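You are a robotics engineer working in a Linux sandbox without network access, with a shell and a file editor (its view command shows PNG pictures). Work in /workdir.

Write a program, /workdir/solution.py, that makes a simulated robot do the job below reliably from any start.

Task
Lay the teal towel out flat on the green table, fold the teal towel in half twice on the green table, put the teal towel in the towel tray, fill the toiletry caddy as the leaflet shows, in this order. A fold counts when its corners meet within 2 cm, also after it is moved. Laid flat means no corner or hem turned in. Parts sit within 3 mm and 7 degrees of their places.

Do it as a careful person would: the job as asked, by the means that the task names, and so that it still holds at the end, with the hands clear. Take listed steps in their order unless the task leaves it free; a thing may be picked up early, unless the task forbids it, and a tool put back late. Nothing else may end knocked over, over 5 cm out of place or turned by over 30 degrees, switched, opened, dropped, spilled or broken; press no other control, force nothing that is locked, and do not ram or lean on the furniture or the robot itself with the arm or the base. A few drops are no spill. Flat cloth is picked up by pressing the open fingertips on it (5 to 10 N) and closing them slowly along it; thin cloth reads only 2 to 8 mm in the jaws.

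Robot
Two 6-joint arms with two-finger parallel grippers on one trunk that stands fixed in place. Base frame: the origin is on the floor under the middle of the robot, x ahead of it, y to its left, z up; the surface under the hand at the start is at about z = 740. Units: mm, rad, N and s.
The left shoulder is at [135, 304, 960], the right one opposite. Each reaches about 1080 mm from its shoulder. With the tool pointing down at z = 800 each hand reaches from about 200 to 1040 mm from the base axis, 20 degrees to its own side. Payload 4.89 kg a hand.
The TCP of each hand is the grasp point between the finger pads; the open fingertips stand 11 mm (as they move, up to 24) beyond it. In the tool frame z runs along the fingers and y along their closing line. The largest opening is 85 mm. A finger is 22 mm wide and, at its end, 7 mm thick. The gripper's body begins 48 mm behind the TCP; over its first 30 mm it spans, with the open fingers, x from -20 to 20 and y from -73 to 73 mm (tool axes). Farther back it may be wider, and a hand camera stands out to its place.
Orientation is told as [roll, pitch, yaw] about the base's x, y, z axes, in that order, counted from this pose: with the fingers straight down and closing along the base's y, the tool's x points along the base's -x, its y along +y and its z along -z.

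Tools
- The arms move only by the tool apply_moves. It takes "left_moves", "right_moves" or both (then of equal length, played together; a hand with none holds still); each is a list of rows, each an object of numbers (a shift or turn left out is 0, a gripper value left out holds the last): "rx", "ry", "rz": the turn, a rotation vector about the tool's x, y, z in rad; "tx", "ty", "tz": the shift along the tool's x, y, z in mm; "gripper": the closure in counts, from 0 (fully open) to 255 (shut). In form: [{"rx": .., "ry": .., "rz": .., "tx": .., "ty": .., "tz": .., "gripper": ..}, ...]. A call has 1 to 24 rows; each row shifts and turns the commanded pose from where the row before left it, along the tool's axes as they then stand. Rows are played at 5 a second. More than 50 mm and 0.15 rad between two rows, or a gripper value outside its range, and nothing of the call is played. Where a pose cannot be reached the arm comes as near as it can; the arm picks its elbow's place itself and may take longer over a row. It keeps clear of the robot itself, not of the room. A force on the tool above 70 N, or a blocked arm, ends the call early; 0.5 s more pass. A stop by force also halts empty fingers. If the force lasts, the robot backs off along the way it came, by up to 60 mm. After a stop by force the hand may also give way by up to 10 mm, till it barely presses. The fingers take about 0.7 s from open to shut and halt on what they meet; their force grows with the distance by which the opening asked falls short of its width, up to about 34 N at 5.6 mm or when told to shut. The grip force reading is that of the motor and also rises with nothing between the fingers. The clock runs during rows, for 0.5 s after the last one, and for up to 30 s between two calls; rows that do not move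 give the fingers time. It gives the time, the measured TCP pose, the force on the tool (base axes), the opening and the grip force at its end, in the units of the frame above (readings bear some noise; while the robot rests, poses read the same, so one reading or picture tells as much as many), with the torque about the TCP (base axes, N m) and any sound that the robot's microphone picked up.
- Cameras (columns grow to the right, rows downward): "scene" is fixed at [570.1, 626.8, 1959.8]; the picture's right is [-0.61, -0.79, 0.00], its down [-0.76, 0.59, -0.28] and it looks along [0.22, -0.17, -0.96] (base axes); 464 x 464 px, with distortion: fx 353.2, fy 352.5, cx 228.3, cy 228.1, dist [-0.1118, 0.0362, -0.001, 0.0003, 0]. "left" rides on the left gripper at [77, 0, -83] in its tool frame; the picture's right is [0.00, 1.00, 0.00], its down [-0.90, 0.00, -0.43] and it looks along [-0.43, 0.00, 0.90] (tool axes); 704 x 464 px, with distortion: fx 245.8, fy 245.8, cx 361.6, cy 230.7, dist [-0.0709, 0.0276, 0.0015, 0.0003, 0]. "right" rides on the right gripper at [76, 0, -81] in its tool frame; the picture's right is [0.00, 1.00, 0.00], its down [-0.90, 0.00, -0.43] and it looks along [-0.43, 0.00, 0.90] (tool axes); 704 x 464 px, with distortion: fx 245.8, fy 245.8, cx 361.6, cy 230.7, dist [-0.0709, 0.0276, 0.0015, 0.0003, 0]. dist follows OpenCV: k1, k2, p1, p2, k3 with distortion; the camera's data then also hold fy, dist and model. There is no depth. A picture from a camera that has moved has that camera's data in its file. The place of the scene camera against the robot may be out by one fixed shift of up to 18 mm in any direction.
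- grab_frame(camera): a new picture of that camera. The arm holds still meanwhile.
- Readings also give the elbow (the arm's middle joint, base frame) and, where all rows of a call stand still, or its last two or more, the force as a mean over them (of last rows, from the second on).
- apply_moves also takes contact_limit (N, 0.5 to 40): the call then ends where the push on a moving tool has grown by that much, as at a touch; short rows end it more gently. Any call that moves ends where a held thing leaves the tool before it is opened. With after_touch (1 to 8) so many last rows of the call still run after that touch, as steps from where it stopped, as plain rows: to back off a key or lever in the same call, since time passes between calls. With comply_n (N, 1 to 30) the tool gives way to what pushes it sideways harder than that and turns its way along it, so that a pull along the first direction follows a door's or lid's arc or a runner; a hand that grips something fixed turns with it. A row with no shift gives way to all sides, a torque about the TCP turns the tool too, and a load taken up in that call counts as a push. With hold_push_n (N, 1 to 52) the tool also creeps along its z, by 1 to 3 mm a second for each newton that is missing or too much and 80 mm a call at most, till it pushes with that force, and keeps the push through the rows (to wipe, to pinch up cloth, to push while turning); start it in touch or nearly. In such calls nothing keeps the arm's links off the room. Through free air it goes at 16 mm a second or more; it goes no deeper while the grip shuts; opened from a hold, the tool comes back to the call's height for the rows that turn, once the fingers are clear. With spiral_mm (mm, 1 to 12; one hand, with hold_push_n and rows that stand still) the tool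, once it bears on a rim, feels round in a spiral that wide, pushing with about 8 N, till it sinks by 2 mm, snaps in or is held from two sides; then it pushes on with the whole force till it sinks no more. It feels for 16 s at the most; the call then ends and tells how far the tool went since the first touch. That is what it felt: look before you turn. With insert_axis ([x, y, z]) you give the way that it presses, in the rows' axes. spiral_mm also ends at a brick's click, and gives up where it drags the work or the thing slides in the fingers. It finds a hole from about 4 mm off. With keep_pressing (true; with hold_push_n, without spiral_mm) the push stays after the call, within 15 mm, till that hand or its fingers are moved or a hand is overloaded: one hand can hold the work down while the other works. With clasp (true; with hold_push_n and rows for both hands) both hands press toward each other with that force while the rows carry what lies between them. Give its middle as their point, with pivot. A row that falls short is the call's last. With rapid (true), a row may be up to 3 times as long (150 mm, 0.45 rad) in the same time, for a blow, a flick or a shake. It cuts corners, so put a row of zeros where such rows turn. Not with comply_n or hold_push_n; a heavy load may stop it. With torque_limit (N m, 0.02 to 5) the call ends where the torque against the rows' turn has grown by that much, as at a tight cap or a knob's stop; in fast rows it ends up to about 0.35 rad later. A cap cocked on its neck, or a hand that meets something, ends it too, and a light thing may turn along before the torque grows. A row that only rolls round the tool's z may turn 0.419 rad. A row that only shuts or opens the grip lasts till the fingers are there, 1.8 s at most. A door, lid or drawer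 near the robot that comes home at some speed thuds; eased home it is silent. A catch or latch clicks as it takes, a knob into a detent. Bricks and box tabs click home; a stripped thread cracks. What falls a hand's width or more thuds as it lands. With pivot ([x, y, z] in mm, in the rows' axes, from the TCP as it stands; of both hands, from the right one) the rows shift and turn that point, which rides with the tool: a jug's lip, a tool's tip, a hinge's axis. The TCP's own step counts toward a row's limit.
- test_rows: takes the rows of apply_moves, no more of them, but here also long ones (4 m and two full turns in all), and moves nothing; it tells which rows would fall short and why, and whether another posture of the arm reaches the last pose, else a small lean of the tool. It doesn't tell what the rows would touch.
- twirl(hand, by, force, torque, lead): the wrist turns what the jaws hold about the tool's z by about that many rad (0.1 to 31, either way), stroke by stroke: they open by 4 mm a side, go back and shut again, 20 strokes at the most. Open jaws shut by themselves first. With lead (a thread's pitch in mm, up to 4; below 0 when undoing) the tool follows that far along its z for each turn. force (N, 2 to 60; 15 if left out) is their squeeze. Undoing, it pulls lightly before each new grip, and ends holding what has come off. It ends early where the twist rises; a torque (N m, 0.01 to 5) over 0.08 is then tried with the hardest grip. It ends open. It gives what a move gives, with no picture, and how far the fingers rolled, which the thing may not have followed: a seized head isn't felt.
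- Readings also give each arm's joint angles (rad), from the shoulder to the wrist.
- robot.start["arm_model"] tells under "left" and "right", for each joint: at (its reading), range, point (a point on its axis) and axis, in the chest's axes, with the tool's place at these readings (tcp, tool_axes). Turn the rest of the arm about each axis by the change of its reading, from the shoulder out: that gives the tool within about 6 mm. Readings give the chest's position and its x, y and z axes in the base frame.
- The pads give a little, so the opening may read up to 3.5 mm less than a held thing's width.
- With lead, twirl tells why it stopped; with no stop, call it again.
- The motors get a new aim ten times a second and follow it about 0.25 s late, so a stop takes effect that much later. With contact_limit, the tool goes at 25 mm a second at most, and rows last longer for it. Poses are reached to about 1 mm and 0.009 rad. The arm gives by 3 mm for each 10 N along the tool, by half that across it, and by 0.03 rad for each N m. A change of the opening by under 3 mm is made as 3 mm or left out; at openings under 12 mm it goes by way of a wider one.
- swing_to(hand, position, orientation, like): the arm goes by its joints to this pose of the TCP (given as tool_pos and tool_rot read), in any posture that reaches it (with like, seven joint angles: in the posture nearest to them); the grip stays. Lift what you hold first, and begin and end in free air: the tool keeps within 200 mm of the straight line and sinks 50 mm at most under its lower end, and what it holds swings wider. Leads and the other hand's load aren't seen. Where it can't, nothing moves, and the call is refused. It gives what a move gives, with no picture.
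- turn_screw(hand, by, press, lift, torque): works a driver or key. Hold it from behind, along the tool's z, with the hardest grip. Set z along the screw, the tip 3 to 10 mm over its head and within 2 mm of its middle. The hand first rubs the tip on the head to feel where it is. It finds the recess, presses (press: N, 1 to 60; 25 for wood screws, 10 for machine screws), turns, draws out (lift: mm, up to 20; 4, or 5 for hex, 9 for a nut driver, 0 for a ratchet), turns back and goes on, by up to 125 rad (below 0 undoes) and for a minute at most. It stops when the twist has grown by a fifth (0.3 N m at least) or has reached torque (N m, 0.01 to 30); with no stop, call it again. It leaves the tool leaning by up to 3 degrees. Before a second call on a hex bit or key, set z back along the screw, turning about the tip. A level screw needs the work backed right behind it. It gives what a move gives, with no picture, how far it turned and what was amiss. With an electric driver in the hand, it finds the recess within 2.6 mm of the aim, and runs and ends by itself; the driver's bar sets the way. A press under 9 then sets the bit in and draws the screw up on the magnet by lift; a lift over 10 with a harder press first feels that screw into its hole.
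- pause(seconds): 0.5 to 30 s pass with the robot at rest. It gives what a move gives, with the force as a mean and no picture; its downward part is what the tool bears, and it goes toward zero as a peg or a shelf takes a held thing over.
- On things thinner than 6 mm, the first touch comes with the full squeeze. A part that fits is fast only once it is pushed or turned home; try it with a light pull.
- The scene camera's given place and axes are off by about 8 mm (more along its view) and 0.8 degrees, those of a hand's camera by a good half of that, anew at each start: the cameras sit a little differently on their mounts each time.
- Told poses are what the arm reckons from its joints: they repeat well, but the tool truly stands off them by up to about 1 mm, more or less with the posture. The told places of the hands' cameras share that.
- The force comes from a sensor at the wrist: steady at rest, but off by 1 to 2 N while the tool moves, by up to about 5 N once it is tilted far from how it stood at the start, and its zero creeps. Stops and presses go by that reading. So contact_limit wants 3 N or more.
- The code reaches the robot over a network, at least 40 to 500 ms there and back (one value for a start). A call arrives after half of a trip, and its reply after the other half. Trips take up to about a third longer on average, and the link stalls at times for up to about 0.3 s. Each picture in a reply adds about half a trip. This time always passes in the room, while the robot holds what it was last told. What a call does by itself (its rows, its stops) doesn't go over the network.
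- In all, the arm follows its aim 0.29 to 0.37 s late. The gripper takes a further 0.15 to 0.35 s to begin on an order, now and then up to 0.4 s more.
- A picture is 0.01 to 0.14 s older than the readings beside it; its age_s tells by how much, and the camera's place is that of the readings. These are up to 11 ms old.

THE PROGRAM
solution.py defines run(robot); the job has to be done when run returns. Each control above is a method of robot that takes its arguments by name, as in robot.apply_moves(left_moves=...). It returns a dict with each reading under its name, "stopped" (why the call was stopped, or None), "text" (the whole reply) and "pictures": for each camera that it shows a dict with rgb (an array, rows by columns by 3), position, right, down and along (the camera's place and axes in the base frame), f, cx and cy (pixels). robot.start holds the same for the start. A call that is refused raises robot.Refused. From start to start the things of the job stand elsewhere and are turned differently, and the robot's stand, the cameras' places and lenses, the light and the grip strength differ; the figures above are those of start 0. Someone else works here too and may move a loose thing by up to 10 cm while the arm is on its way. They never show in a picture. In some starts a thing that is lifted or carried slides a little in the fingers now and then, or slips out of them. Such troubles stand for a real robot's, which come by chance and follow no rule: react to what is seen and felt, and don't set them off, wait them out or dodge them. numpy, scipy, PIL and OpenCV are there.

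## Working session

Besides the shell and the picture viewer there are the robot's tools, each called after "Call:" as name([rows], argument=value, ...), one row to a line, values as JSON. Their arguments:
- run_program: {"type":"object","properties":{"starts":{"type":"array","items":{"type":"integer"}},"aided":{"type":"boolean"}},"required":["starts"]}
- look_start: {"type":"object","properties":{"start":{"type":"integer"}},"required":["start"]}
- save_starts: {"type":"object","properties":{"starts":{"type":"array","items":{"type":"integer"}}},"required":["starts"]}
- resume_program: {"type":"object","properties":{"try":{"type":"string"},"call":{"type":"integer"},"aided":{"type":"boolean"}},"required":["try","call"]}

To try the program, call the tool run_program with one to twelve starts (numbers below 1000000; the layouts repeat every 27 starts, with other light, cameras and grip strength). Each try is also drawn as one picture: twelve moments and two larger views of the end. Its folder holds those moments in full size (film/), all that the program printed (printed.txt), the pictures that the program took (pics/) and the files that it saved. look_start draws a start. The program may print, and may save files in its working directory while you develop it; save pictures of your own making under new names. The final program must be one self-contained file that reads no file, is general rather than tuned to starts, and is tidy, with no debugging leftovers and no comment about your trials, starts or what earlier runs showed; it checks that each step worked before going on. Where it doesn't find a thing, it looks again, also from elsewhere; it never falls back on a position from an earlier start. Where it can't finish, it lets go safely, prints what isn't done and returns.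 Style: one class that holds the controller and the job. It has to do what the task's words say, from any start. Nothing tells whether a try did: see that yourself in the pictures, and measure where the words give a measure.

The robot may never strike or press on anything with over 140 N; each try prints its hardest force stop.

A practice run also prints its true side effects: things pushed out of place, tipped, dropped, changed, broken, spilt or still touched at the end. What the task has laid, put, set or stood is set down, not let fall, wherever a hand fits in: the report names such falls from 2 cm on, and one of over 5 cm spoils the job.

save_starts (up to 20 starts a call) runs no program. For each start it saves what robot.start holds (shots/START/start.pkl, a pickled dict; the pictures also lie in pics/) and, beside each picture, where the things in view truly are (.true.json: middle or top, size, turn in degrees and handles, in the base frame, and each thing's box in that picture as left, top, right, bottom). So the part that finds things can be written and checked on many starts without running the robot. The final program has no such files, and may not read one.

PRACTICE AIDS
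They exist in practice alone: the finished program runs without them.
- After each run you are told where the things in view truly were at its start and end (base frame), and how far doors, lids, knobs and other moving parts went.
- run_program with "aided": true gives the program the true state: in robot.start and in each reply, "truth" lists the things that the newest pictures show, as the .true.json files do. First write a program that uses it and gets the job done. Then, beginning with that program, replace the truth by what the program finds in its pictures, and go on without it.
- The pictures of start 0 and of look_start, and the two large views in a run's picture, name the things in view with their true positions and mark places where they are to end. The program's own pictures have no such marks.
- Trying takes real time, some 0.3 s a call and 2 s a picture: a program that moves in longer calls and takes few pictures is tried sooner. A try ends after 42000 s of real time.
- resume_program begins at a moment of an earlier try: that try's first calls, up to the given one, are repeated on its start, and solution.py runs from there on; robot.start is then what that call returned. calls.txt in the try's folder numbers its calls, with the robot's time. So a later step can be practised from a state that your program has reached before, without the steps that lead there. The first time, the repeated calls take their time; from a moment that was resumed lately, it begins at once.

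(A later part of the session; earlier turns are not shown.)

```bash
cd /workdir; cat src/00_head.py src/10_motion.py
```

```text
"""Lay a towel flat, fold it twice, put it in its tray and fill a toiletry caddy.

Lengths are in mm and angles in rad. Towel work is planned in table coordinates (u, v):
u runs along the near edge toward the tray, v runs into the table from that edge.
"""
import itertools
import math
from collections import namedtuple

import cv2
import numpy as np
from scipy import ndimage, optimize
from scipy.spatial.transform import Rotation

PI = math.pi
UP = np.array([0.0, 0.0, 1.0])

# Robot
HANDS = ('left', 'right')
TOOL_DOWN = np.diag([-1.0, 1.0, -1.0])
ARM_BASE = {'left': np.array([60.0, 420.0, 960.0]), 'right': np.array([60.0, -420.0, 960.0])}
MAX_STRETCH = 812.0
MAX_WRIST = 2.9
NEAREST_WRIST = 342.0
TIP = 24.0
HAND_HULL = np.array([(sign * x, side * y, z) for sign in (-1, 1) for side in (-1, 1) for x, y, z in (
    (11, 25, TIP), (11, 45, -15), (20, 0, -48), (20, 40, -48), (20, 73, -48), (42, 25, -78))] + [(95, -22, -70), (95, 22, -70), (60, 0, -70)])

# Colours as log(R/G), log(B/G), log(G), each relative to the table top
PALETTE = {
    'table': (0, 0, -.1), 'teal': (-.39, .11, -.4), 'board': (.23, -.11, -.1), 'wood': (.33, -.28, 0),
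    'dark wood': (.38, -.38, -.8), 'white': (.12, .1, .3), 'grey': (.1, .05, -.5), 'green': (-.27, -.24, -.45),
    'pink': (.53, .22, -.3), 'blue': (-.33, .5, -.5), 'orange': (.6, -.62, -.3), 'lavender': (.24, .38, 0),
    'yellow': (.27, -1, .1), 'terracotta': (.52, -.15, -.25), 'brown': (.41, -.13, -.68)}

# Towel and tray
TOWEL_WIDTH = 295.0
TOWEL_LENGTH = 410.0
LAYER = 5.0
INSET = 16.0
OVERHANG = 27.0
FOLDED_SIZES = {1: (208.0, 304.0), 2: (151.0, 208.0)}
LAYER_CREEP = np.array([(0, -2), (-3, -3), (3, 3), (4, 5)])
WHOLE_LANE = (-20, 230), 420, 1
TRAY_INSIDE = (228.0, 288.0)
TRAY_HEIGHT = 28.0
MAP_PITCH = 1.5
MAP = np.stack(np.meshgrid(np.arange(-360, 640, MAP_PITCH), np.arange(-90, 600, MAP_PITCH)), -1)

# inward: the direction that halves the corner; flaw: how far it is from a sharp right angle between straight edges
Corner = namedtuple('Corner', 'point inward flaw')
Shape = namedtuple('Shape', 'line corners area')

# Caddy: x runs from the leaflet's left to its right, y from front to back
BOARD_HEIGHT = 9.0
CADDY_SIZE = (200.0, 122.0)
CADDY_HEIGHT = 20.0
POCKET_DEPTH = 10.0
POCKET_PLAY = 1.2
BOTTLE_WIDTH = 30.0
BOTTLE_BODY = 62.0
LABEL_HALF_ANGLE = 1.34

# top: diameter or sides of the top face; foot: the same of what enters a pocket;
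# hold: how far the fingertips reach down from the top; seat: height of the foot over the pocket's floor
Part = namedtuple('Part', 'name colour top foot height hold place seat')
PARTS = (
    Part('shampoo', 'green', (22,), (30,), 77, 12, (-72, 35), 0),
    Part('conditioner', 'pink', (22,), (30,), 77, 12, (-24, 35), 0),
    Part('shower gel', 'blue', (22,), (30,), 77, 12, (24, 35), 0),
    Part('body lotion', 'orange', (22,), (30,), 77, 12, (72, 35), 0),
    Part('lip balm tin', 'yellow', (34,), (34,), 23, 8, (72, -27), 0),
    Part('cotton bud pot', 'terracotta', (40,), (40,), 50, 18, (14, -27), 0),
    Part('soap dish', 'white', (58, 46), (58, 46), 20, 6.5, (-60, -27), 0),
    Part('pot lid', 'brown', (42,), None, 17, 7, (14, -27), 43),
    Part('soap', 'lavender', (44, 32), None, 15.5, 4.5, (-60, -27), 12.5))
BOTTLES = PARTS[:4]


# ---------------------------------------------------------------- geometry

def wrap(angle, period=2 * PI):
    return (angle + period / 2) % period - period / 2


def unit(angle):
    return np.stack([np.cos(angle), np.sin(angle)], -1)


def bearing(vector):
    return math.atan2(vector[1], vector[0])


def norm(vectors):
    return np.linalg.norm(vectors, axis=-1)


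def turned(points, angle):
    cos, sin = math.cos(angle), math.sin(angle)
    return np.asarray(points, float) @ np.array([[cos, sin], [-sin, cos]])


def placed(spot, points):
    """Points given in the axes of a spot (x, y, turn), in the axes that the spot is given in."""
    return spot[:2] + turned(points, spot[2])


def raised(points, z):
    points = np.asarray(points, float)
    return np.concatenate([points, np.broadcast_to(z, points.shape[:-1])[..., None]], -1)


def grid(centre, half, pitch):
    steps = np.arange(-half, half + pitch / 2, pitch)
    return np.stack(np.meshgrid(steps, steps), -1) + centre


def outline(size, count=32):
    """Points and outward normals of a circle (one size) or a rectangle (two), about the origin."""
    if len(size) == 1:
        normals = unit(np.arange(count) * 2 * PI / count)
        return normals * size[0] / 2, normals
    normals = np.repeat(unit(np.arange(4) * PI / 2), count // 4, 0)
    sideways = np.tile(np.linspace(-.7, .7, count // 4), 4)[:, None] * turned(normals, PI / 2)
    return (normals + sideways) * size / 2, normals


def outside(points, size):
    """How far points lie outside a circle or rectangle about the origin; negative within."""
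    if len(size) == 1:
        return norm(points) - size[0] / 2
    return (np.abs(points) - np.divide(size, 2)).max(-1)


def fingertip(opening):
    """How far the fingertips stand beyond the TCP."""
    return np.interp(opening, (23, 44, 58, 85), (24.3, 22.4, 19.8, 11.4))


def attitude(yaw, lean=(0, 0)):
    """Tool axes for a yaw and a lean (a level vector: where the fingers tilt to, and by how much)."""
    turn = Rotation.from_rotvec([lean[1], -lean[0], 0]) * Rotation.from_rotvec([0, 0, yaw])
    return turn.as_matrix() @ TOOL_DOWN


def posture(hand, position, axes):
    """Stretch of the arm, the bearing of its first joint and the turn of its last one for a tool pose."""
    wrist = position - 242 * axes[:, 2] - ARM_BASE[hand]
    radius = math.sqrt(max(wrist[0] ** 2 + wrist[1] ** 2 - 134 ** 2, 1))
    swing = bearing(wrist) + math.atan2(134, radius) * (1 if hand == 'left' else -1)
    ahead = raised(unit(swing), 0)
    link = np.cross(axes[:, 2], np.cross(UP, ahead))
    link /= norm(link)
    turn = math.atan2(np.cross(link, axes[:, 0]) @ axes[:, 2], -link @ axes[:, 0])
    return math.hypot(radius - 100 * link @ ahead, wrist[2] - 100 * link[2]), swing, turn


def coordinates(hand, position, axes):
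    """A pose as position, yaw and lean, the yaw unwrapped so that blending stays in the wrist's range."""
    level = norm(axes[:2, 2])
    lean = axes[:2, 2] * math.atan2(level, -axes[2, 2]) / max(level, 1e-9)
    spin = (attitude(0, lean) @ TOOL_DOWN).T @ axes @ TOOL_DOWN
    yaw = sum(posture(hand, position, axes)[1:])
    return np.r_[position, yaw + wrap(bearing(spin[:, 0]) - yaw), lean]


def azimuth(hand, point):
    return bearing(point[:2] - ARM_BASE[hand][:2])


def distance(hand, point):
    return norm(point[..., :2] - ARM_BASE[hand][:2])


def within_reach(hand, position, axes):
    """The pose, drawn toward the arm's base as far as the arm's length asks."""
    while posture(hand, position, axes)[0] > MAX_STRETCH + 2 and distance(hand, position) > 300:
        position = position - raised(2 * unit(azimuth(hand, position)), 0)
    return position, axes


def aim(hand, tip, yaw, toward, lean=0.0):
    """The pose with the fingertips at a point that leans toward a bearing no more than it has to."""
    for lean in np.arange(lean, max(lean + .01, 1.3), .02):
        axes = attitude(yaw, lean * unit(toward))
        position = tip - TIP * axes[:, 2]
        if posture(hand, position, axes)[0] < MAX_STRETCH:
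            break
    return position, axes


def outward(hand, tip, lean=0.0, roll=0.0):
    """The pose that reaches farthest: leaning away from the arm's base, the camera on top unless rolled."""
    for aside in np.arange(.08, .5, .02):
        toward = azimuth(hand, tip) + (-aside if hand == 'left' else aside)
        pose = aim(hand, tip, toward + PI + roll, toward, lean)
        if abs(posture(hand, *pose)[2]) < MAX_WRIST + .04:
            break
    return pose


# ---------------------------------------------------------------- pictures

def remounted(view, error):
    """The view with its camera shifted and turned by a mount error, in the camera's own axes."""
    position, axes = view['told']
    return dict(view, position=position + error[:3] @ axes, axes=Rotation.from_rotvec(error[3:]).as_matrix() @ axes)


def project(view, points):
    local = (points - view['position']) @ view['axes'].T
    depth = np.maximum(local[..., 2], 1e-3)
    x, y = local[..., 0] / depth, local[..., 1] / depth
    k1, k2, p1, p2, k3 = view['dist']
    r2 = x * x + y * y
    gain = 1 + k1 * r2 + k2 * r2 ** 2 + k3 * r2 ** 3
    pixels = np.stack([view['cx'] + view['f'] * (x * gain + 2 * p1 * x * y + p2 * (r2 + 2 * x * x)),
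                       view['cy'] + view['fy'] * (y * gain + 2 * p2 * x * y + p1 * (r2 + 2 * y * y))], -1)
    return np.where(r2[..., None] < 4, pixels, -1e4)


def sample(view, image, points):
    """An image's values where points (rows by columns by 3) appear; NaN where they are out of sight."""
    return cv2.remap(image, project(view, points).astype(np.float32), None, cv2.INTER_LINEAR,
                     borderMode=cv2.BORDER_CONSTANT, borderValue=(np.nan,) * 4)


def share(views, colours, points):
    """In what share of the views that see them the points have one of these colours."""
    wanted = [list(PALETTE).index(colour) for colour in colours]
    seen = np.array([sample(view, np.where(view['hidden'], np.nan, np.isin(view['label'], wanted)).astype(np.float32),
                            points) for view in views])
    return np.nansum(seen, 0) / np.maximum(np.isfinite(seen).sum(0), 1)


def find_edges(view, points, normals, reach, rising):
    """Search across an outline for its edge; gives which points have one, its pixels and its pixel normals."""
    steps = np.arange(-reach - .5, reach + .6, .25)
    profiles = sample(view, view['contrast'], points[:, None] + steps[:, None] * normals[:, None])
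    slopes = ndimage.gaussian_filter1d(np.nan_to_num(profiles), 2, axis=1, order=1, mode='nearest') * 4
    strength = slopes[..., 0] if rising else norm(slopes)
    rows, best = np.arange(len(points)), strength[:, 2:-2].argmax(1) + 2
    before, peak, after = (strength[rows, best + shift] for shift in (-1, 0, 1))
    found = np.isfinite(profiles).all((1, 2)) & (peak >= np.maximum(before, after)) & (peak > (2 if rising else 5))
    offsets = steps[best] + .125 * np.clip((before - after) / (before - 2 * peak + after - 1e-9), -1, 1)
    edge = (points + offsets[:, None] * normals)[found]
    pixels = project(view, edge)
    across = turned(project(view, edge + .1 * np.cross(normals[found], UP)) - pixels, PI / 2)
    return found, pixels, across / norm(across)[:, None]


def fit_outline(views, model, guess, slack, reaches, rising=False, far_side=False, mount=False):
    """Fit model(parameters) -> (points, normals) to the edges in the views.

    slack holds each parameter's expected spread about the guess. With mount, the last six parameters
    are the camera's mount error. Gives the parameters and the share of the outline that agrees.
    """
    def cameras(x):
        return [remounted(view, x[-6:]) for view in views] if mount else views

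    def misses(x):
        points = model(x)[0]
        return np.concatenate([((project(view, points[used]) - pixels) * across).sum(1)
                               for view, (used, pixels, across) in zip(cameras(x), edges)])

    fitted = guess = np.array(guess, float)
    for reach in reaches:
        points, normals = model(fitted)
        edges, sought = [], 0
        for view in cameras(fitted):
            sight = points - view['position']
            facing = (sight * normals).sum(1) > -.08 * norm(sight) if far_side else np.ones(len(points), bool)
            used = np.flatnonzero(facing & np.isfinite(sample(view, view['contrast'], points[None])[0, :, 0]))
            if len(used):
                found, pixels, across = find_edges(view, points[used], normals[used], reach, rising)
                edges.append((used[found], pixels, across))
            else:
                edges.append((used, np.zeros((0, 2)), np.zeros((0, 2))))
            sought += len(used)
        fitted = optimize.least_squares(lambda x: np.r_[misses(x), (x - guess) / slack * .3], fitted, x_scale=slack,
                                        loss='cauchy', f_scale=reach / 3).x
    return fitted, (np.abs(misses(fitted)) < .7).sum() / max(sought, 24)


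def flat_model(points, normals):
    """Model of a level outline with the parameters x, y, z, yaw."""
    return lambda x: (raised(turned(points, x[3]) + x[:2], x[2]), raised(turned(normals, x[3]), 0))


def match(area, size, pitch):
    """For each cell, how well an area fills a circle or rectangle there and ends around it, and at what yaw."""
    cells = grid(0, pitch * math.ceil((norm(size) / 2 + 7) / pitch), pitch)
    yaws = np.arange(0, PI, PI / 24) if len(size) == 2 else [0.0]
    scores = []
    for yaw in yaws:
        gap = outside(turned(cells, -yaw), size)
        within, around = gap < -1, (gap > 1.5) & (gap < 6)
        scores.append(cv2.filter2D(area, -1, within / within.sum() - around / around.sum(), borderType=cv2.BORDER_CONSTANT))
    return np.max(scores, 0), np.asarray(yaws)[np.argmax(scores, 0)]


def largest(mask):
    labels, count = ndimage.label(mask)
    return labels == np.bincount(labels[mask]).argmax() if count else mask


def lowest_tips(mask, points):
    """The downward tips of the largest patch in a mask over an upright grid of points, its rows rising."""
    mask = largest(mask)
    rows = ndimage.gaussian_filter1d(np.where(mask.any(0), mask.argmax(0), len(mask)).astype(float), .7)
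    tips = np.flatnonzero((rows == ndimage.minimum_filter1d(rows, 21)) & (rows < rows.min() + 50) & mask.any(0))
    return [points[mask[:, column].argmax(), column] for column in tips]


def hem_ends(view, points):
    """How much each point looks like the end of a hem in a view from the side, and where it shows: up and aside."""
    centre = points.mean(0) - view['position']
    ahead = raised(unit(bearing(centre)), 0)
    plane = np.array([np.cross(UP, ahead), UP])
    tint = np.nan_to_num(sample(view, view['tint'], points.mean(0) + grid(0, 70, .5) @ plane))
    teal = ndimage.maximum_filter(ndimage.uniform_filter((tint[..., 0] < -.1) * 1.0, (6, 3)), (1, 7))
    aside, up = (norm(ndimage.gaussian_filter(tint[..., ::2] * (1, .6), (2, 1.5, 0), order)) for order in ((0, 1, 0), (1, 0, 0)))
    rays = points - view['position']
    shown = (rays * (centre @ ahead / (rays @ ahead))[:, None] - centre) @ plane[::-1].T
    return ndimage.map_coordinates(teal * np.tanh(np.maximum(aside - up / 2, 0) / .04), (shown.T + 70) * 2, order=1), shown


def crossing(one, other):
    """Where two rays, each given by its start and a point near its target, pass each other, and by how much they miss."""
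    (a, along_a), (b, along_b) = ((start, through - start) for start, through in (one, other))
    spans = np.linalg.lstsq(np.c_[along_a, -along_b], b - a, rcond=None)[0].clip(.7, 1.3)
    a, b = a + spans[0] * along_a, b + spans[1] * along_b
    return (a + b) / 2, norm(a - b)


def straight_line(points):
    """A point on the line through some points, its direction from the first to the last, and their scatter."""
    centre = points.mean(0)
    _, spread, axes = np.linalg.svd(points - centre, full_matrices=False)
    return centre, axes[0] * np.sign(axes[0] @ (points[-1] - points[0])), spread[1] / math.sqrt(len(points))


def trace(mask):
    """The outline, the convex corners and the area of the largest patch in a mask over MAP."""
    mask = largest(ndimage.binary_opening(mask))
    if mask.sum() < 1500:
        return None
    columns, rows = max(cv2.findContours(mask.astype(np.uint8), cv2.RETR_EXTERNAL, cv2.CHAIN_APPROX_NONE)[0], key=len)[:, 0].T
    line = ndimage.gaussian_filter1d(MAP[rows, columns], 1, axis=0, mode='wrap')
    run = np.cumsum(norm(line - np.roll(line, 1, 0)))
    line = np.stack([np.interp(np.arange(0, run[-1], 2), run, axis, period=run[-1]) for axis in line.T], -1)
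    before, after = line - np.roll(line, 9, 0), np.roll(line, -9, 0) - line
    bend = np.arctan2((turned(before, -PI / 2) * after).sum(1), (before * after).sum(1))
    corners = []
    for index in np.flatnonzero((bend > .8) & (bend == ndimage.maximum_filter1d(bend, 19, mode='wrap'))):
        (a, along_a, rough_a), (b, along_b, rough_b) = (
            straight_line(line[(index + side * np.arange(4, 24)) % len(line)]) for side in (-1, 1))
        point = a + along_a * np.linalg.lstsq(np.c_[along_a, -along_b], b - a, rcond=None)[0][0]
        blunt = norm(line - point).min()
        flaw = 12 * abs(along_a @ along_b) + 3 * (rough_a + rough_b) + blunt
        corners.append(Corner(point if blunt < 10 else line[index], unit(bearing(along_a + along_b)), flaw))
    return Shape(line, corners, cv2.contourArea(line.astype(np.float32)))


class Housekeeper:
    """Controls the robot and does the job."""

    def __init__(self, robot):
        self.robot = robot
        self.reading = robot.start
        self.mount = {camera: np.zeros(6) for camera in (*HANDS, 'scene')}
        self.tints = dict.fromkeys(self.mount, (0, np.float32([-.13, -.1, 5.2])))
        self.table_z = 740.0
        self.origin = self.heading = self.board = self.caddy = None
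        self.towel_view = WHOLE_LANE
        self.clearance = np.full(MAP.shape[:2], 999.0)
        self.last_seen = {}
        self.seated = set()

    # ------------------------------------------------------------ moving

    def pose(self, hand):
        rotation = Rotation.from_euler('xyz', self.reading[hand + '_tool_rot'])
        return np.array(self.reading[hand + '_tool_pos'], float), rotation.as_matrix() @ TOOL_DOWN

    def opening(self, hand):
        return self.reading[hand + '_opening']

    def play(self, rows, **options):
        """Play rows, given by hand, as far as they are in reach; False if a call was stopped."""
        for first in range(0, len(next(iter(rows.values()))), 24):
            moves = {hand + '_moves': rows[hand][first:first + 24] for hand in rows}
            self.reading = self.robot.apply_moves(**moves, **options)
            if self.reading['stopped'] or 'out of reach' in self.reading['text']:
                break
        return not self.reading['stopped']

    def move(self, *stations, step=45.0, opening=None, rest=1, retreat=True, **options):
        """Go through stations, each a dict of hand: (position, axes); False if the hands did not get there.

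        Hands that run into something go back a little on the way that they came.
        """
        rows = {hand: [] for hand in stations[0]}
        path = {hand: [self.pose(hand)] for hand in rows}
        grip = {} if opening is None else {'gripper': round((85 - opening) * 3)}
        for station in stations:
            legs = {hand: (coordinates(hand, *path[hand][-1]), coordinates(hand, *within_reach(hand, *station[hand]))) for hand in rows}
            count = max(math.ceil(max(norm(b[:3] - a[:3]) / step, (abs(b[3] - a[3]) + norm(b[4:] - a[4:])) / .148, .1))
                        for a, b in legs.values())
            for hand, (a, b) in legs.items():
                for blend in np.linspace(a, b, count + 1)[1:]:
                    (position, axes), following = path[hand][-1], attitude(blend[3], blend[4:])
                    change = np.r_[(blend[:3] - position) @ axes, Rotation.from_matrix(axes.T @ following).as_rotvec()]
                    rows[hand].append(dict(zip(('tx', 'ty', 'tz', 'rx', 'ry', 'rz'), change.tolist()), **grip))
                    path[hand].append((blend[:3], following))
        if self.play({hand: rows[hand] + [{}] * rest for hand in rows}, **options):
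            return all(norm(self.pose(hand)[0] - path[hand][-1][0]) < 50 for hand in rows)
        if retreat and any(words in self.reading['stopped'] for words in ('passed its limit', 'something outside')):
            reached = sum(norm([pose[0] for pose in path[hand]] - self.pose(hand)[0]) for hand in rows).argmin()
            self.move({hand: path[hand][max(reached - math.ceil(60 / step), 0)] for hand in rows}, step=8, retreat=False)
        return False

    def shift(self, hands, offset, **options):
        return self.move({hand: (self.pose(hand)[0] + offset, self.pose(hand)[1]) for hand in hands}, **options)

    def set_fingers(self, hands, opening):
        self.play({hand: [{'gripper': round((85 - opening) * 3)}] for hand in hands})

    def go(self, position, axes, **options):
        return self.move({'left': (position, axes)}, **options)

    def park(self, hand):
        """Raise a hand and take it back beside the robot."""
        position, axes = self.pose(hand)
        home = raised(ARM_BASE[hand][:2] + (380, 100 if hand == 'left' else 0), self.table_z + 330)
        inward = (home - position) * (1, 1, 0) * .1
        self.move({hand: (raised((position + inward)[:2], max(position[2], self.table_z + 220)), axes)},
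                  {hand: (home, attitude(0 if hand == 'left' else 1.5))}, opening=85, rest=0)

    def can_turn_to(self, xy, yaw):
        """Whether the left wrist reaches this yaw with the tool upright."""
        return abs(posture('left', raised(xy, 900), attitude(yaw))[2]) < MAX_WRIST
```

```bash
cd /workdir; cat src/20_see.py
```

```text
    # ------------------------------------------------------------ looking

    def world(self, uv, height=0.0):
        """Base-frame points from table coordinates and a height over the table."""
        return raised(self.origin + turned(np.multiply(uv, (1, -1)), self.heading), self.table_z + np.asarray(height))

    def on_table(self, points):
        return turned(np.asarray(points)[..., :2] - self.origin, -self.heading) * (1, -1)

    def look(self, camera='left', load=None):
        picture = self.robot.grab_frame(camera=camera)['pictures'][camera]
        told = picture['position'], np.array([picture['right'], picture['down'], picture['along']])
        view = remounted(dict(picture, told=told), self.mount[camera])
        view['hidden'] = self.gripper_mask(camera, view, load)
        rgb = cv2.GaussianBlur(picture['rgb'].astype(np.float32), (0, 0), .7)
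        tint = np.log(rgb + 6) @ np.float32([[1, 0, 0], [-1, -1, 1], [0, 1, 0]])
        tint -= self.table_tint(camera, view, tint)
        view['label'] = np.argmin([norm((tint - np.float32(colour)) * np.float32([1, 1, .22])) for colour in PALETTE.values()], 0)
        tint[view['hidden']] = rgb[view['hidden']] = np.nan
        view['tint'] = tint
        view['contrast'] = rgb @ np.float32([[1, .3, 1, 0], [0, .3, -1, -1], [-.5, .3, 0, 1]])
        return view

    def table_tint(self, camera, view, tint):
        """The commonest greenish tint at the table's height, from the camera's widest view so far."""
        seen = sample(view, tint, raised(grid((900, 200), 1100, 30), self.table_z)).reshape(-1, 3)
        seen = seen[(seen[:, 0] + seen[:, 1] < -.07) & (np.abs(seen[:, 0] - seen[:, 1]) < .4) & (seen[:, 2] > 4.6)]
        alike = norm(seen[:, None, :2] - seen[:, :2]) < .035
        if len(seen) and alike.sum(1).max() > self.tints[camera][0]:
            self.tints[camera] = alike.sum(1).max(), np.median(seen[alike[alike.sum(1).argmax()]], 0)
        return self.tints[camera][1]

    def gripper_mask(self, camera, view, load):
        """The pixels of a hand's camera that its own fingers and palm hide, and a part that it holds."""
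        mask = np.zeros(view['rgb'].shape[:2], np.uint8)
        if camera in HANDS:
            position, axes = self.pose(camera)
            margin = 2 if self.mount[camera].any() else 8
            inner, tip = self.opening(camera) / 2, fingertip(self.opening(camera))
            finger = np.array([(inner - margin, tip + margin), (inner + 10 + margin, tip + margin),
                               (inner - margin, tip - 45), (inner + 40 + margin, tip - 46), (85, -62), (25, -62)])
            bodies = [[(x, y, z) for y, z in profile for x in (-12 - margin, 14 + margin)]
                      for profile in (finger, finger * (-1, 1), [(-45, -46), (45, -46), (-45, -62), (45, -62)])]
            if load:
                rim = outline([norm(load.foot or load.top) + 6])[0]
                bodies.append(np.vstack([raised(rim, tip - load.hold + depth) for depth in (-4, load.height + 4)]))
            for body in bodies:
                pixels = project(view, position + body @ axes.T)
                cv2.fillConvexPoly(mask, cv2.convexHull(pixels[pixels[:, 0] > -5e3].astype(np.int32)), 1)
        return mask > 0

    def look_at(self, target, span, turn, lean=0.0, hand='left'):
        """A picture from a hand a span away from a target; turn is the wrist's, lean is away from the camera."""
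        yaw = azimuth(hand, target) + (.2 if hand == 'left' else -.2) + turn
        axes = attitude(yaw, -lean * unit(yaw + PI * (abs(turn) < 2)))
        position = target - axes @ (np.array([-.2, 0, .98]) * span + (77, 0, -83))
        self.move({hand: (position, axes)}, opening=85, rest=2)
        return self.look(hand)

    def find_table(self):
        """Set table coordinates from the scene camera."""
        for _ in range(3):
            for hand in HANDS:
                self.park(hand)
            view = self.look('scene')
            cells = grid((900, 200), 1100, 5)
            tint = sample(view, view['tint'], raised(cells, self.table_z))
            top = largest(ndimage.binary_opening((norm(tint[..., :2]) < .06) & (np.abs(tint[..., 2]) < .6), iterations=2))
            if not top.any():
                continue
            centre, sides, degrees = cv2.minAreaRect(cells[top].astype(np.float32))
            if min(sides) > 500:
                inward = math.radians(degrees + 90 * (sides[0] > sides[1]))
                inward += PI * (unit(inward) @ centre < 0)
                self.heading = wrap(inward + PI / 2)
                self.origin = centre - unit(inward) * min(sides) / 2
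                return view
        raise RuntimeError('the table was not found')

    def table_patch(self, view, side):
        """The middle of the wooden thing that stands on one side of the table's near half (+1: toward u)."""
        cells = grid((side * 330, 310), 300, 5)
        wooden = share([view], ('board', 'wood', 'dark wood', 'orange'), self.world(cells, 10)) > .5
        labels, count = ndimage.label(ndimage.binary_opening(ndimage.binary_closing(wooden, iterations=2), iterations=4))
        if not count:
            return np.array([side * 330.0, 210.0])
        return cells[labels == np.bincount(labels[labels > 0]).argmax()].mean(0)

    # ------------------------------------------------------------ the caddy's place, and the camera's

    def caddy_outline(self):
        """Edges of the caddy's top that are in the open, with normals that point onto the wood."""
        points, normals = outline(CADDY_SIZE, 48)
        edges = [(points, -normals)]
        for part in PARTS:
            if part.foot and part not in self.seated:
                points, normals = outline(np.add(part.foot, POCKET_PLAY))
                edges.append((points + part.place, normals))
        return tuple(np.vstack(column) for column in zip(*edges))

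    def search_caddy(self, view):
        """The caddy's rough x, y, z, yaw in one view, wherever and however it stands."""
        top = self.table_z + BOARD_HEIGHT + CADDY_HEIGHT
        cells = grid(view['position'][:2], 360, 2)
        slopes = np.gradient(sample(view, view['contrast'], raised(cells, top))[..., 0])[::-1]
        slopes = [cv2.GaussianBlur(np.nan_to_num(slope / (np.hypot(*slopes) + 4)), (0, 0), 1) for slope in slopes]
        points, normals = self.caddy_outline()
        best = -1, None
        for yaw in np.arange(-PI, PI, PI / 60):
            columns, rows = np.round(turned(points, yaw) / 2).astype(int).T + 60
            score = 0
            for slope, weights in zip(slopes, turned(normals, yaw).T):
                kernel = np.zeros((121, 121), np.float32)
                np.add.at(kernel, (rows, columns), weights / len(points))
                score = score + cv2.filter2D(slope, -1, kernel, borderType=cv2.BORDER_CONSTANT)
            if score.max() > best[0]:
                best = score.max(), np.r_[cells.reshape(-1, 2)[score.argmax()], top, yaw]
        return best[1]

    def calibrate(self, hand):
        """Look at the caddy from several sides, and fit its place together with the hand camera's mount error."""
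        model = flat_model(*self.caddy_outline())
        for offset in ((0, 60), (0, 160), (-120, 60), (0, -40)):
            view = self.look_at(self.world(self.board + offset), 330, PI / 2, hand=hand)
            caddy, agreement = fit_outline([view], model, self.search_caddy(view), (9, 9, 9, .1), (5, 3, 2), rising=True)
            if agreement < .5:
                continue
            views = [view] + [self.look_at(caddy[:3], 210, turn, lean, hand)
                              for turn, lean in ((2.5, 0), (.5, 0), (.5, .5), (-1.3, .5), (-1.7, 0))]
            fitted, agreement = fit_outline(views, model, np.r_[caddy, np.zeros(6)], (9, 9, 9, .1, 9, 9, 9, .02, .02, .02),
                                            (9, 9, 5, 3, 2, 1.5), rising=True, mount=True)
            if agreement > .6:
                self.caddy, self.mount[hand] = fitted[:4], fitted[4:]
                self.table_z = self.caddy[2] - CADDY_HEIGHT - BOARD_HEIGHT
                return
        raise RuntimeError('the caddy was not found')

    def track_caddy(self, views):
        """Update the caddy's place from views of it; False if it is not to be seen."""
        model = flat_model(*self.caddy_outline())
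        for search in (False, True):
            guess = self.search_caddy(views[-1]) if search else self.caddy.copy()
            guess[2] = self.table_z + BOARD_HEIGHT + CADDY_HEIGHT
            fitted, agreement = fit_outline(views, model, guess, (5, 5, .005, .05), (3, 2, 1.2), rising=True)
            if agreement > .4:
                self.caddy = fitted
                return True
        return False
```

```bash
cd /workdir; sed -n 1,300p src/30_towel.py
```

```text
    # ------------------------------------------------------------ seeing the towel

    def overview(self, centre, span=420, spread=70):
        """Two pictures from above a point of the table, their long side across the table."""
        views = []
        for side in (-1, 1):
            target = self.world(centre + np.array([side * spread, 0]))
            turn = wrap(self.heading - azimuth('left', target) - .2)
            if posture('left', *self.pose('left'))[2] < turn - PI / 2 and turn > .4:
                turn -= PI
            views.append(self.look_at(target, span, turn))
        return views

    def find_edge(self):
        """Set the table's near edge exactly, from the left hand's camera."""
        for centre in ((0, 130), (0, 60), (0, 220)):
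            views = self.overview(np.array(centre), 330)
            top = largest(ndimage.binary_opening(share(views, ('table', 'teal'), self.world(MAP)) > .5, iterations=2))
            edge = MAP[top.argmax(0), np.arange(MAP.shape[1])]
            edge = edge[(np.abs(edge[:, 0]) < 200) & (np.abs(edge[:, 1]) < 80)]
            if len(edge) > 150:
                du, dv, u, v = cv2.fitLine(edge.astype(np.float32), cv2.DIST_HUBER, 0, .01, .01).ravel()
                self.origin, self.heading = self.world((0, v - u * dv / du - .7))[:2], self.heading - math.atan(dv / du)
                return
        raise RuntimeError("the table's edge was not found")

    def see_towel(self, centre, span, layers):
        """The towel's shape; also notes what else takes up room on the table."""
        self.withdraw()
        for offset in ((0, 0), (0, -60), (260, 0), (-160, 0)):
            views = self.overview(np.add(centre, offset), span)
            bare, teal = (share(views, colours, self.world(MAP, layers * LAYER - 2)) for colours in (('table', 'grey'), ('teal',)))
            other = share(views, set(PALETTE) - {'table', 'grey', 'teal'}, self.world(MAP))
            taken = ndimage.binary_opening(((self.clearance < 0) & (bare < .4)) | (other > .6), iterations=2) & (MAP[..., 1] > 8)
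            self.clearance = MAP_PITCH * (ndimage.distance_transform_edt(~taken) - ndimage.distance_transform_edt(taken))
            shape = trace(teal > .55)
            if shape:
                return shape
        raise RuntimeError('the towel was not found')

    def corner_near(self, views, point, within, layers=1):
        """The towel's corner that lies next to a point."""
        shape = trace(share(views, ['teal'], self.world(MAP, layers * LAYER - 2)) > .55)
        corners = [corner for corner in (shape.corners if shape else []) if norm(corner.point - point) < within]
        if not corners:
            raise RuntimeError('a corner of the towel is not where it should be')
        return min(corners, key=lambda corner: corner.flaw + norm(corner.point - point) / 6), shape

    @staticmethod
    def rectangle(shape):
        """The shape's corners nearest to those of the box around it: near and far toward -u, near and far toward u."""
        box = cv2.boxPoints(cv2.minAreaRect(shape.line.astype(np.float32)))
        box = [box[(box @ way).argmax()] for way in ((-1, -1), (-1, 1), (1, -1), (1, 1))]
        return [min(shape.corners + [Corner(point, None, 99)], key=lambda corner: norm(corner.point - point) + 40 * (corner.flaw == 99))
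                for point in box]

    def is_flat(self, shape):
        a, b, c, d = corners = self.rectangle(shape)
        sides = np.array([norm(one.point - other.point) for one, other in ((a, c), (b, d), (a, b), (c, d))])
        return (max(corner.flaw for corner in corners) < 13 and shape.area > .965 * TOWEL_WIDTH * TOWEL_LENGTH
                and np.abs(sides - np.repeat([TOWEL_WIDTH, TOWEL_LENGTH], 2)).max() < 14
                and shape.line[:, 1].min() > 2 and self.room(shape.line).min() > -6)

    @staticmethod
    def is_folded(shape, folds, slack):
        """Whether the outline is a full rectangle of the size after so many folds; a layer that is out of place enlarges it."""
        sides = np.sort(cv2.minAreaRect(shape.line.astype(np.float32))[1])
        excess = sides - FOLDED_SIZES[folds]
        return excess.max() < slack and excess.min() > -8 - slack and shape.area > (.9 - slack / 150) * sides.prod()

    def look_from(self, lens, target, first):
        """A picture from a low place, given as u, v and height, with the fingers above the camera."""
        sight = np.subtract(target, lens)
        toward = self.heading - np.clip(bearing(sight), .8, 2.3)
        axes = attitude(toward, (1.35 + .65 * math.atan2(sight[2], norm(sight[:2]))) * unit(toward))
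        position = self.world(lens[:2], lens[2]) - axes @ (77, 0, -83)
        position += next((rise for rise in range(0, 110, 5) if self.fits((position + rise * UP, axes))), 110) * UP
        self.move(*[{'left': (position + 110 * UP, axes)}] * first, {'left': (position, axes)}, step=30, opening=85, rest=2)
        return self.look()

    def loose_corners(self, shape):
        """The four corners of the twice folded towel, from the lowest up: where hems end in most views from the side."""
        corner = self.rectangle(shape)[2].point
        lenses = [np.r_[corner - max(80, (corner[1] + 35) / math.sin(way)) * unit(way), 9] for way in np.linspace(.52, 2.62, 7)]
        lenses += [np.r_[corner - 100 * unit(way), 40] for way in (2.9, 2.1, 1.3)]
        views = [self.look_from(lens, np.r_[corner, 9], index in (0, 7)) for index, lens in enumerate(lenses)]
        self.rise(190)
        cells = np.mgrid[-40:14, -14:45, 1:34].reshape(3, -1).T + np.r_[corner, 0]
        votes, shown = map(np.array, zip(*(hem_ends(view, self.world(cells[:, :2], cells[:, 2])) for view in views)))
        found = []
        for _ in range(4):
            best = votes.sum(0).argmax()
            votes[norm((shown - shown[:, best, None]) / (3, 2.2)) < 1] = 0
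            found.append(cells[best])
        return np.array(sorted(found, key=lambda cell: cell[2]))

    def corner_gap(self, shape):
        """The widest gap between the loose corners, as they lie and as they will lie once the towel has been carried."""
        corners = self.loose_corners(shape)[:, :2]
        return max(norm(points - points[:, None]).max() for points in (corners, corners + LAYER_CREEP))

    # ------------------------------------------------------------ room on the table

    def room(self, points):
        """The distance from points of the table to the nearest thing on it other than the towel."""
        cells = np.round((points - MAP[0, 0]) / MAP_PITCH).astype(int).clip(0, np.subtract(MAP.shape[1::-1], 1))
        return self.clearance[cells[..., 1], cells[..., 0]]

    def fits(self, pose, margin=8):
        """Whether a hand at this pose keeps clear of the things on the table; the leaflet at the back is tall."""
        hull = pose[0] + HAND_HULL @ pose[1].T
        points = self.on_table(hull)
        exposed = (hull[:, 2] < self.table_z + TRAY_HEIGHT + margin) | (points[:, 1] > 490)
        return (self.room(points[exposed]).min() > margin
                and all(self.gap_to_others(None, point[None, :2], point[2] - margin) > margin for point in hull))

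    def choose_spot(self, size, nearest, farthest, merit, turns=np.linspace(-.12, .12, 9)):
        """Where to draw a cloth of some size onto the table, by free room and by merit(at).

        The spot is its near corner toward -u and its turn; at(x, y) gives a point of the cloth for all spots.
        """
        u, v, turn = (axis.ravel() for axis in np.meshgrid(np.arange(-260, -60, 3.0), np.arange(nearest, farthest, 6.0), turns))
        corners = np.c_[u, v + size[0] * np.maximum(-turn, 0)]

        def at(x, y):
            return corners + x * unit(turn) + y * unit(turn + PI / 2)

        rim = [at(x, y) for x in (0, size[0]) for y in np.arange(size[1], -farthest, -12)]
        rim += [at(x, size[1]) for x in np.arange(0, size[0], 20)]
        room = self.room(np.array(rim)).min(0)
        best = (np.minimum(room, 24) + 6 * np.minimum(room - 7, 0) + merit(at) - 50 * np.abs(turn)).argmax()
        return np.r_[corners[best], turn[best]]

    def strain(self, hand, points, easy):
        """How far points of the table lie beyond a distance from an arm's base."""
        return np.maximum(distance(hand, self.world(points)) - easy, 0)

    def flat_spot(self):
        return self.choose_spot((TOWEL_WIDTH, TOWEL_LENGTH + 8), 28, 50, lambda at: (
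            at(0, 0)[:, 1] / 30 - (self.strain('right', at(INSET, 0), 990) / 20) ** 2 - (np.maximum(at(INSET, 0)[:, 1] - 46, 0) / 8) ** 2
            - (self.strain('left', at(TOWEL_WIDTH - INSET, 385), 1020) / 20) ** 2))

    def ease_of_side_grip(self, grips):
        """How well the right hand can pinch at these points of the table, by room for it and by its reach."""
        tall = np.array([self.on_table(pose) for pose, _ in self.last_seen.values() if pose[2] > self.table_z + 45] + [(0, 1e4)])
        gap = outside(tall - grips[:, None] + (32, 0), (110, 70)).min(1) - 15
        return 2 * np.minimum(gap, 14) + 2 * np.minimum(self.room(grips), 44) - self.strain('right', grips, 975) ** 2 / 40

    def fold_spot(self):
        """Where to make the first fold, so that the right hand can take its side edge for the second."""
        return self.choose_spot((TOWEL_WIDTH + 6, 240), 14, 15, lambda at: (
            self.ease_of_side_grip(at(16, 172) - at(0, 0) * (0, 1) - (0, OVERHANG)) - at(0, 0)[:, 1] / 6))

    def lane_edge(self, depth):
        """The least u at which cloth can be laid on the table, from its near edge to some depth."""
        return self.choose_spot((210, depth), 30, 31, lambda at: -at(0, 0)[:, 0] / 5, [0])[0]

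    # ------------------------------------------------------------ handling cloth

    def tip(self, hand):
        """A hand's fingertips as u, v and height over the table."""
        position, axes = self.pose(hand)
        tip = position + TIP * axes[:, 2]
        return np.r_[self.on_table(tip), tip[2] - self.table_z]

    def has_cloth(self, hand):
        return 1.2 < self.opening(hand) < 20

    def square(self, right, left, height, back=0.0, lean=.2):
        """Both hands at two points, closing across the table or turned back from that."""
        tip = self.world(left, height)
        for more in np.arange(0, .6, .02):
            pose = aim('left', tip, self.heading + PI + back + more, azimuth('left', tip))
            if -MAX_WRIST < posture('left', *pose)[2] < 1:
                break
        return {'right': outward('right', self.world(right, height), lean, back * .94), 'left': pose}

    def withdraw(self):
        """Take the empty right hand out of the way, at first straight back from the other arm."""
        position, axes = self.pose('right')
        if self.tip('right')[0] > -550 and not self.has_cloth('right'):
            back = raised(position[:2] - 70 * unit(azimuth('right', position)), max(position[2], self.table_z + 185))
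            self.move({'right': (back, axes)}, {'right': outward('right', self.world((-620, 330), 300), .5)}, rest=0)

    def carry(self, *stations, **options):
        arrived = self.move(*stations, **options)
        if not all(map(self.has_cloth, stations[0])) or 'left the tool' in (self.reading['stopped'] or ''):
            raise RuntimeError('the towel slipped from the fingers')
        if not arrived:
            raise RuntimeError('an arm was held up')

    def span(self):
        return norm(self.tip('left') - self.tip('right'))

    def tauten(self, hand, station):
        """Draw one hand toward its pose in a station till the cloth between the hands is taut; gives their distance."""
        self.move({hand: station[hand]}, step=5, contact_limit=3.5)
        return self.span()

    def pinch(self, poses, opening=35, corner=None, heap=22, creep=0.0, forces=(7,)):
        """Pinch up cloth at poses, given by hand, whose fingertips are on the table, if a corner is still there.

        The forces are tried in turn; a light one takes only the top layer.
        """
        def lifted(height):
            return {hand: (position + (height + 11 * norm(axes[:2, 2])) * UP, axes) for hand, (position, axes) in poses.items()}

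        if not self.move(lifted(130), opening=opening, rest=2):
            raise RuntimeError('an arm was held up')
        if corner is not None:
            self.corner_near([self.look()], corner, 9)
        closing = [{'gripper': round(count)} for count in (*np.linspace((85 - opening) * 3, 210, 5), 255)]
        for force in forces:
            self.move(lifted(heap + 8), step=30, opening=opening)
            for hand in poses:
                self.move({hand: lifted(-6)[hand]}, step=min(force + 1, 5), contact_limit=min(force + 1, 4), rest=0)
                if self.tip(hand)[2] > heap:
                    raise RuntimeError('the fingers met something other than the towel')
            if creep:
                self.shift(poses, raised(creep * unit(self.heading), 0), hold_push_n=force)
            self.play({hand: closing + [{}] * 3 for hand in poses}, hold_push_n=force)
            if all(map(self.has_cloth, poses)):
                return
        raise RuntimeError('the fingers did not catch the towel')

    def let_go(self, hands, opening=45):
        self.set_fingers(hands, opening)
        self.shift(hands, 90 * UP, step=25, rest=0)

    def put_down(self):
        """Lay whatever cloth the hands hold along the free lane, and let go."""
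        hands = [hand for hand in HANDS if self.has_cloth(hand)]
        if all(self.tip(hand)[2] < 62 for hand in hands):
            hands = []
        for hand in HANDS:
            if hand not in hands:
                self.set_fingers([hand], 45)
                self.shift([hand], max(150 - self.tip(hand)[2], 0) * UP, step=25, rest=0)
        if hands == ['right']:
            self.park('left')
        self.withdraw()
        if hands:
            width = min(self.span(), 200) * (len(hands) - 1)
            u = self.flat_spot()[0] + (TOWEL_WIDTH - width) / 2
            u -= self.strain('right', (u, 140), 1030) * ('right' in hands)
            start, height = self.tip(hands[0])[1], self.tip(hands[0])[2]
            path = [self.square((u, v), (u + width, v), z)
                    for v, z in ((start, max(height, 200)), (110, 550), (120, 490), (320, 280), (400, 30))]
            self.move(*({hand: station[hand] for hand in hands} for station in path), step=25)
            self.let_go(hands)

    def end_grips(self, right, left, offset=0, height=0, lean=0.0):
        """The hands' poses for holding the two corners of the near end."""
        end = np.r_[right, bearing(left - right)]
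        return self.square(*placed(end, [(INSET, 10), (norm(left - right) - INSET, 10)]) + (0, offset), height, -end[2], lean)

    def take_end(self, right, left):
        """Pinch up the two corners of the near end; gives the distance between the hands."""
        self.pinch(self.end_grips(right, left), corner=left)
        lean = norm(self.pose('right')[1][:2, 2])
        self.carry(self.end_grips(right, left, 25, 80, .2), self.end_grips(right, left, 10, 280, .2), step=35, rest=0)
        return norm(left - right) - 2 * INSET + 8 * lean

    def drape(self, spot, width):
        """Hang the towel beyond the near edge and start drawing it over that edge toward a spot.

        Without a width between the hands, it is found by drawing them apart. Gives held(y, height):
        the hands' poses that keep the towel straight, y counted from the spot.
        """
        def held(y, height):
            grips = placed(spot, [(TOWEL_WIDTH - INSET - width, y + lead), (TOWEL_WIDTH - INSET, y)])
            return self.square(*grips, height, -spot[2])

        lead, edge = 0, -placed(spot, (TOWEL_WIDTH / 2, 0))[1]
        known, width = width, width or self.span()
        self.carry(held(edge - 85, 425), step=30, rest=2)
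        if not known:
            width = 285
            width = self.tauten('right', held(edge - 85, 425)) - 6
        self.carry(*(held(edge + y, height) for y, height in ((-85, 300), (-45, 245), (15, 165), (215, 105))), step=30, rest=2)
        across = np.arange(TOWEL_WIDTH - 90, TOWEL_WIDTH + 60)
        points = placed(spot, np.stack(np.meshgrid(across, edge + np.arange(25, 45, 4)), -1))
        covered = share([self.look()], ['teal'], self.world(points, 10)).mean(0) > .5
        if covered.any():
            lead = np.clip(width * (across[covered].max() - TOWEL_WIDTH) / 200, -45, 45)
        return held

    # ------------------------------------------------------------ laying the towel flat

    def free_end(self, shape):
        """The right and the left corner of a short edge that faces the robot within reach, if there is one."""
        ends = []
        for right, left in itertools.permutations(shape.corners, 2):
            edge = left.point - right.point
            if (shape.area > .6 * TOWEL_WIDTH * TOWEL_LENGTH and -25 < norm(edge) - TOWEL_WIDTH < 15 and edge[0] > .85 * norm(edge)
                    and max(left.flaw, right.flaw) < 14 and (left.inward + right.inward)[1] > 1 and min(left.point[1], right.point[1]) > 1
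                    and not self.strain('right', right.point, 1050) and not self.strain('left', left.point, 960)
                    and all(self.fits(pose, 0) for pose in self.end_grips(right.point, left.point).values())):
                ends.append((left.flaw + right.flaw, len(ends), (right.point, left.point)))
```

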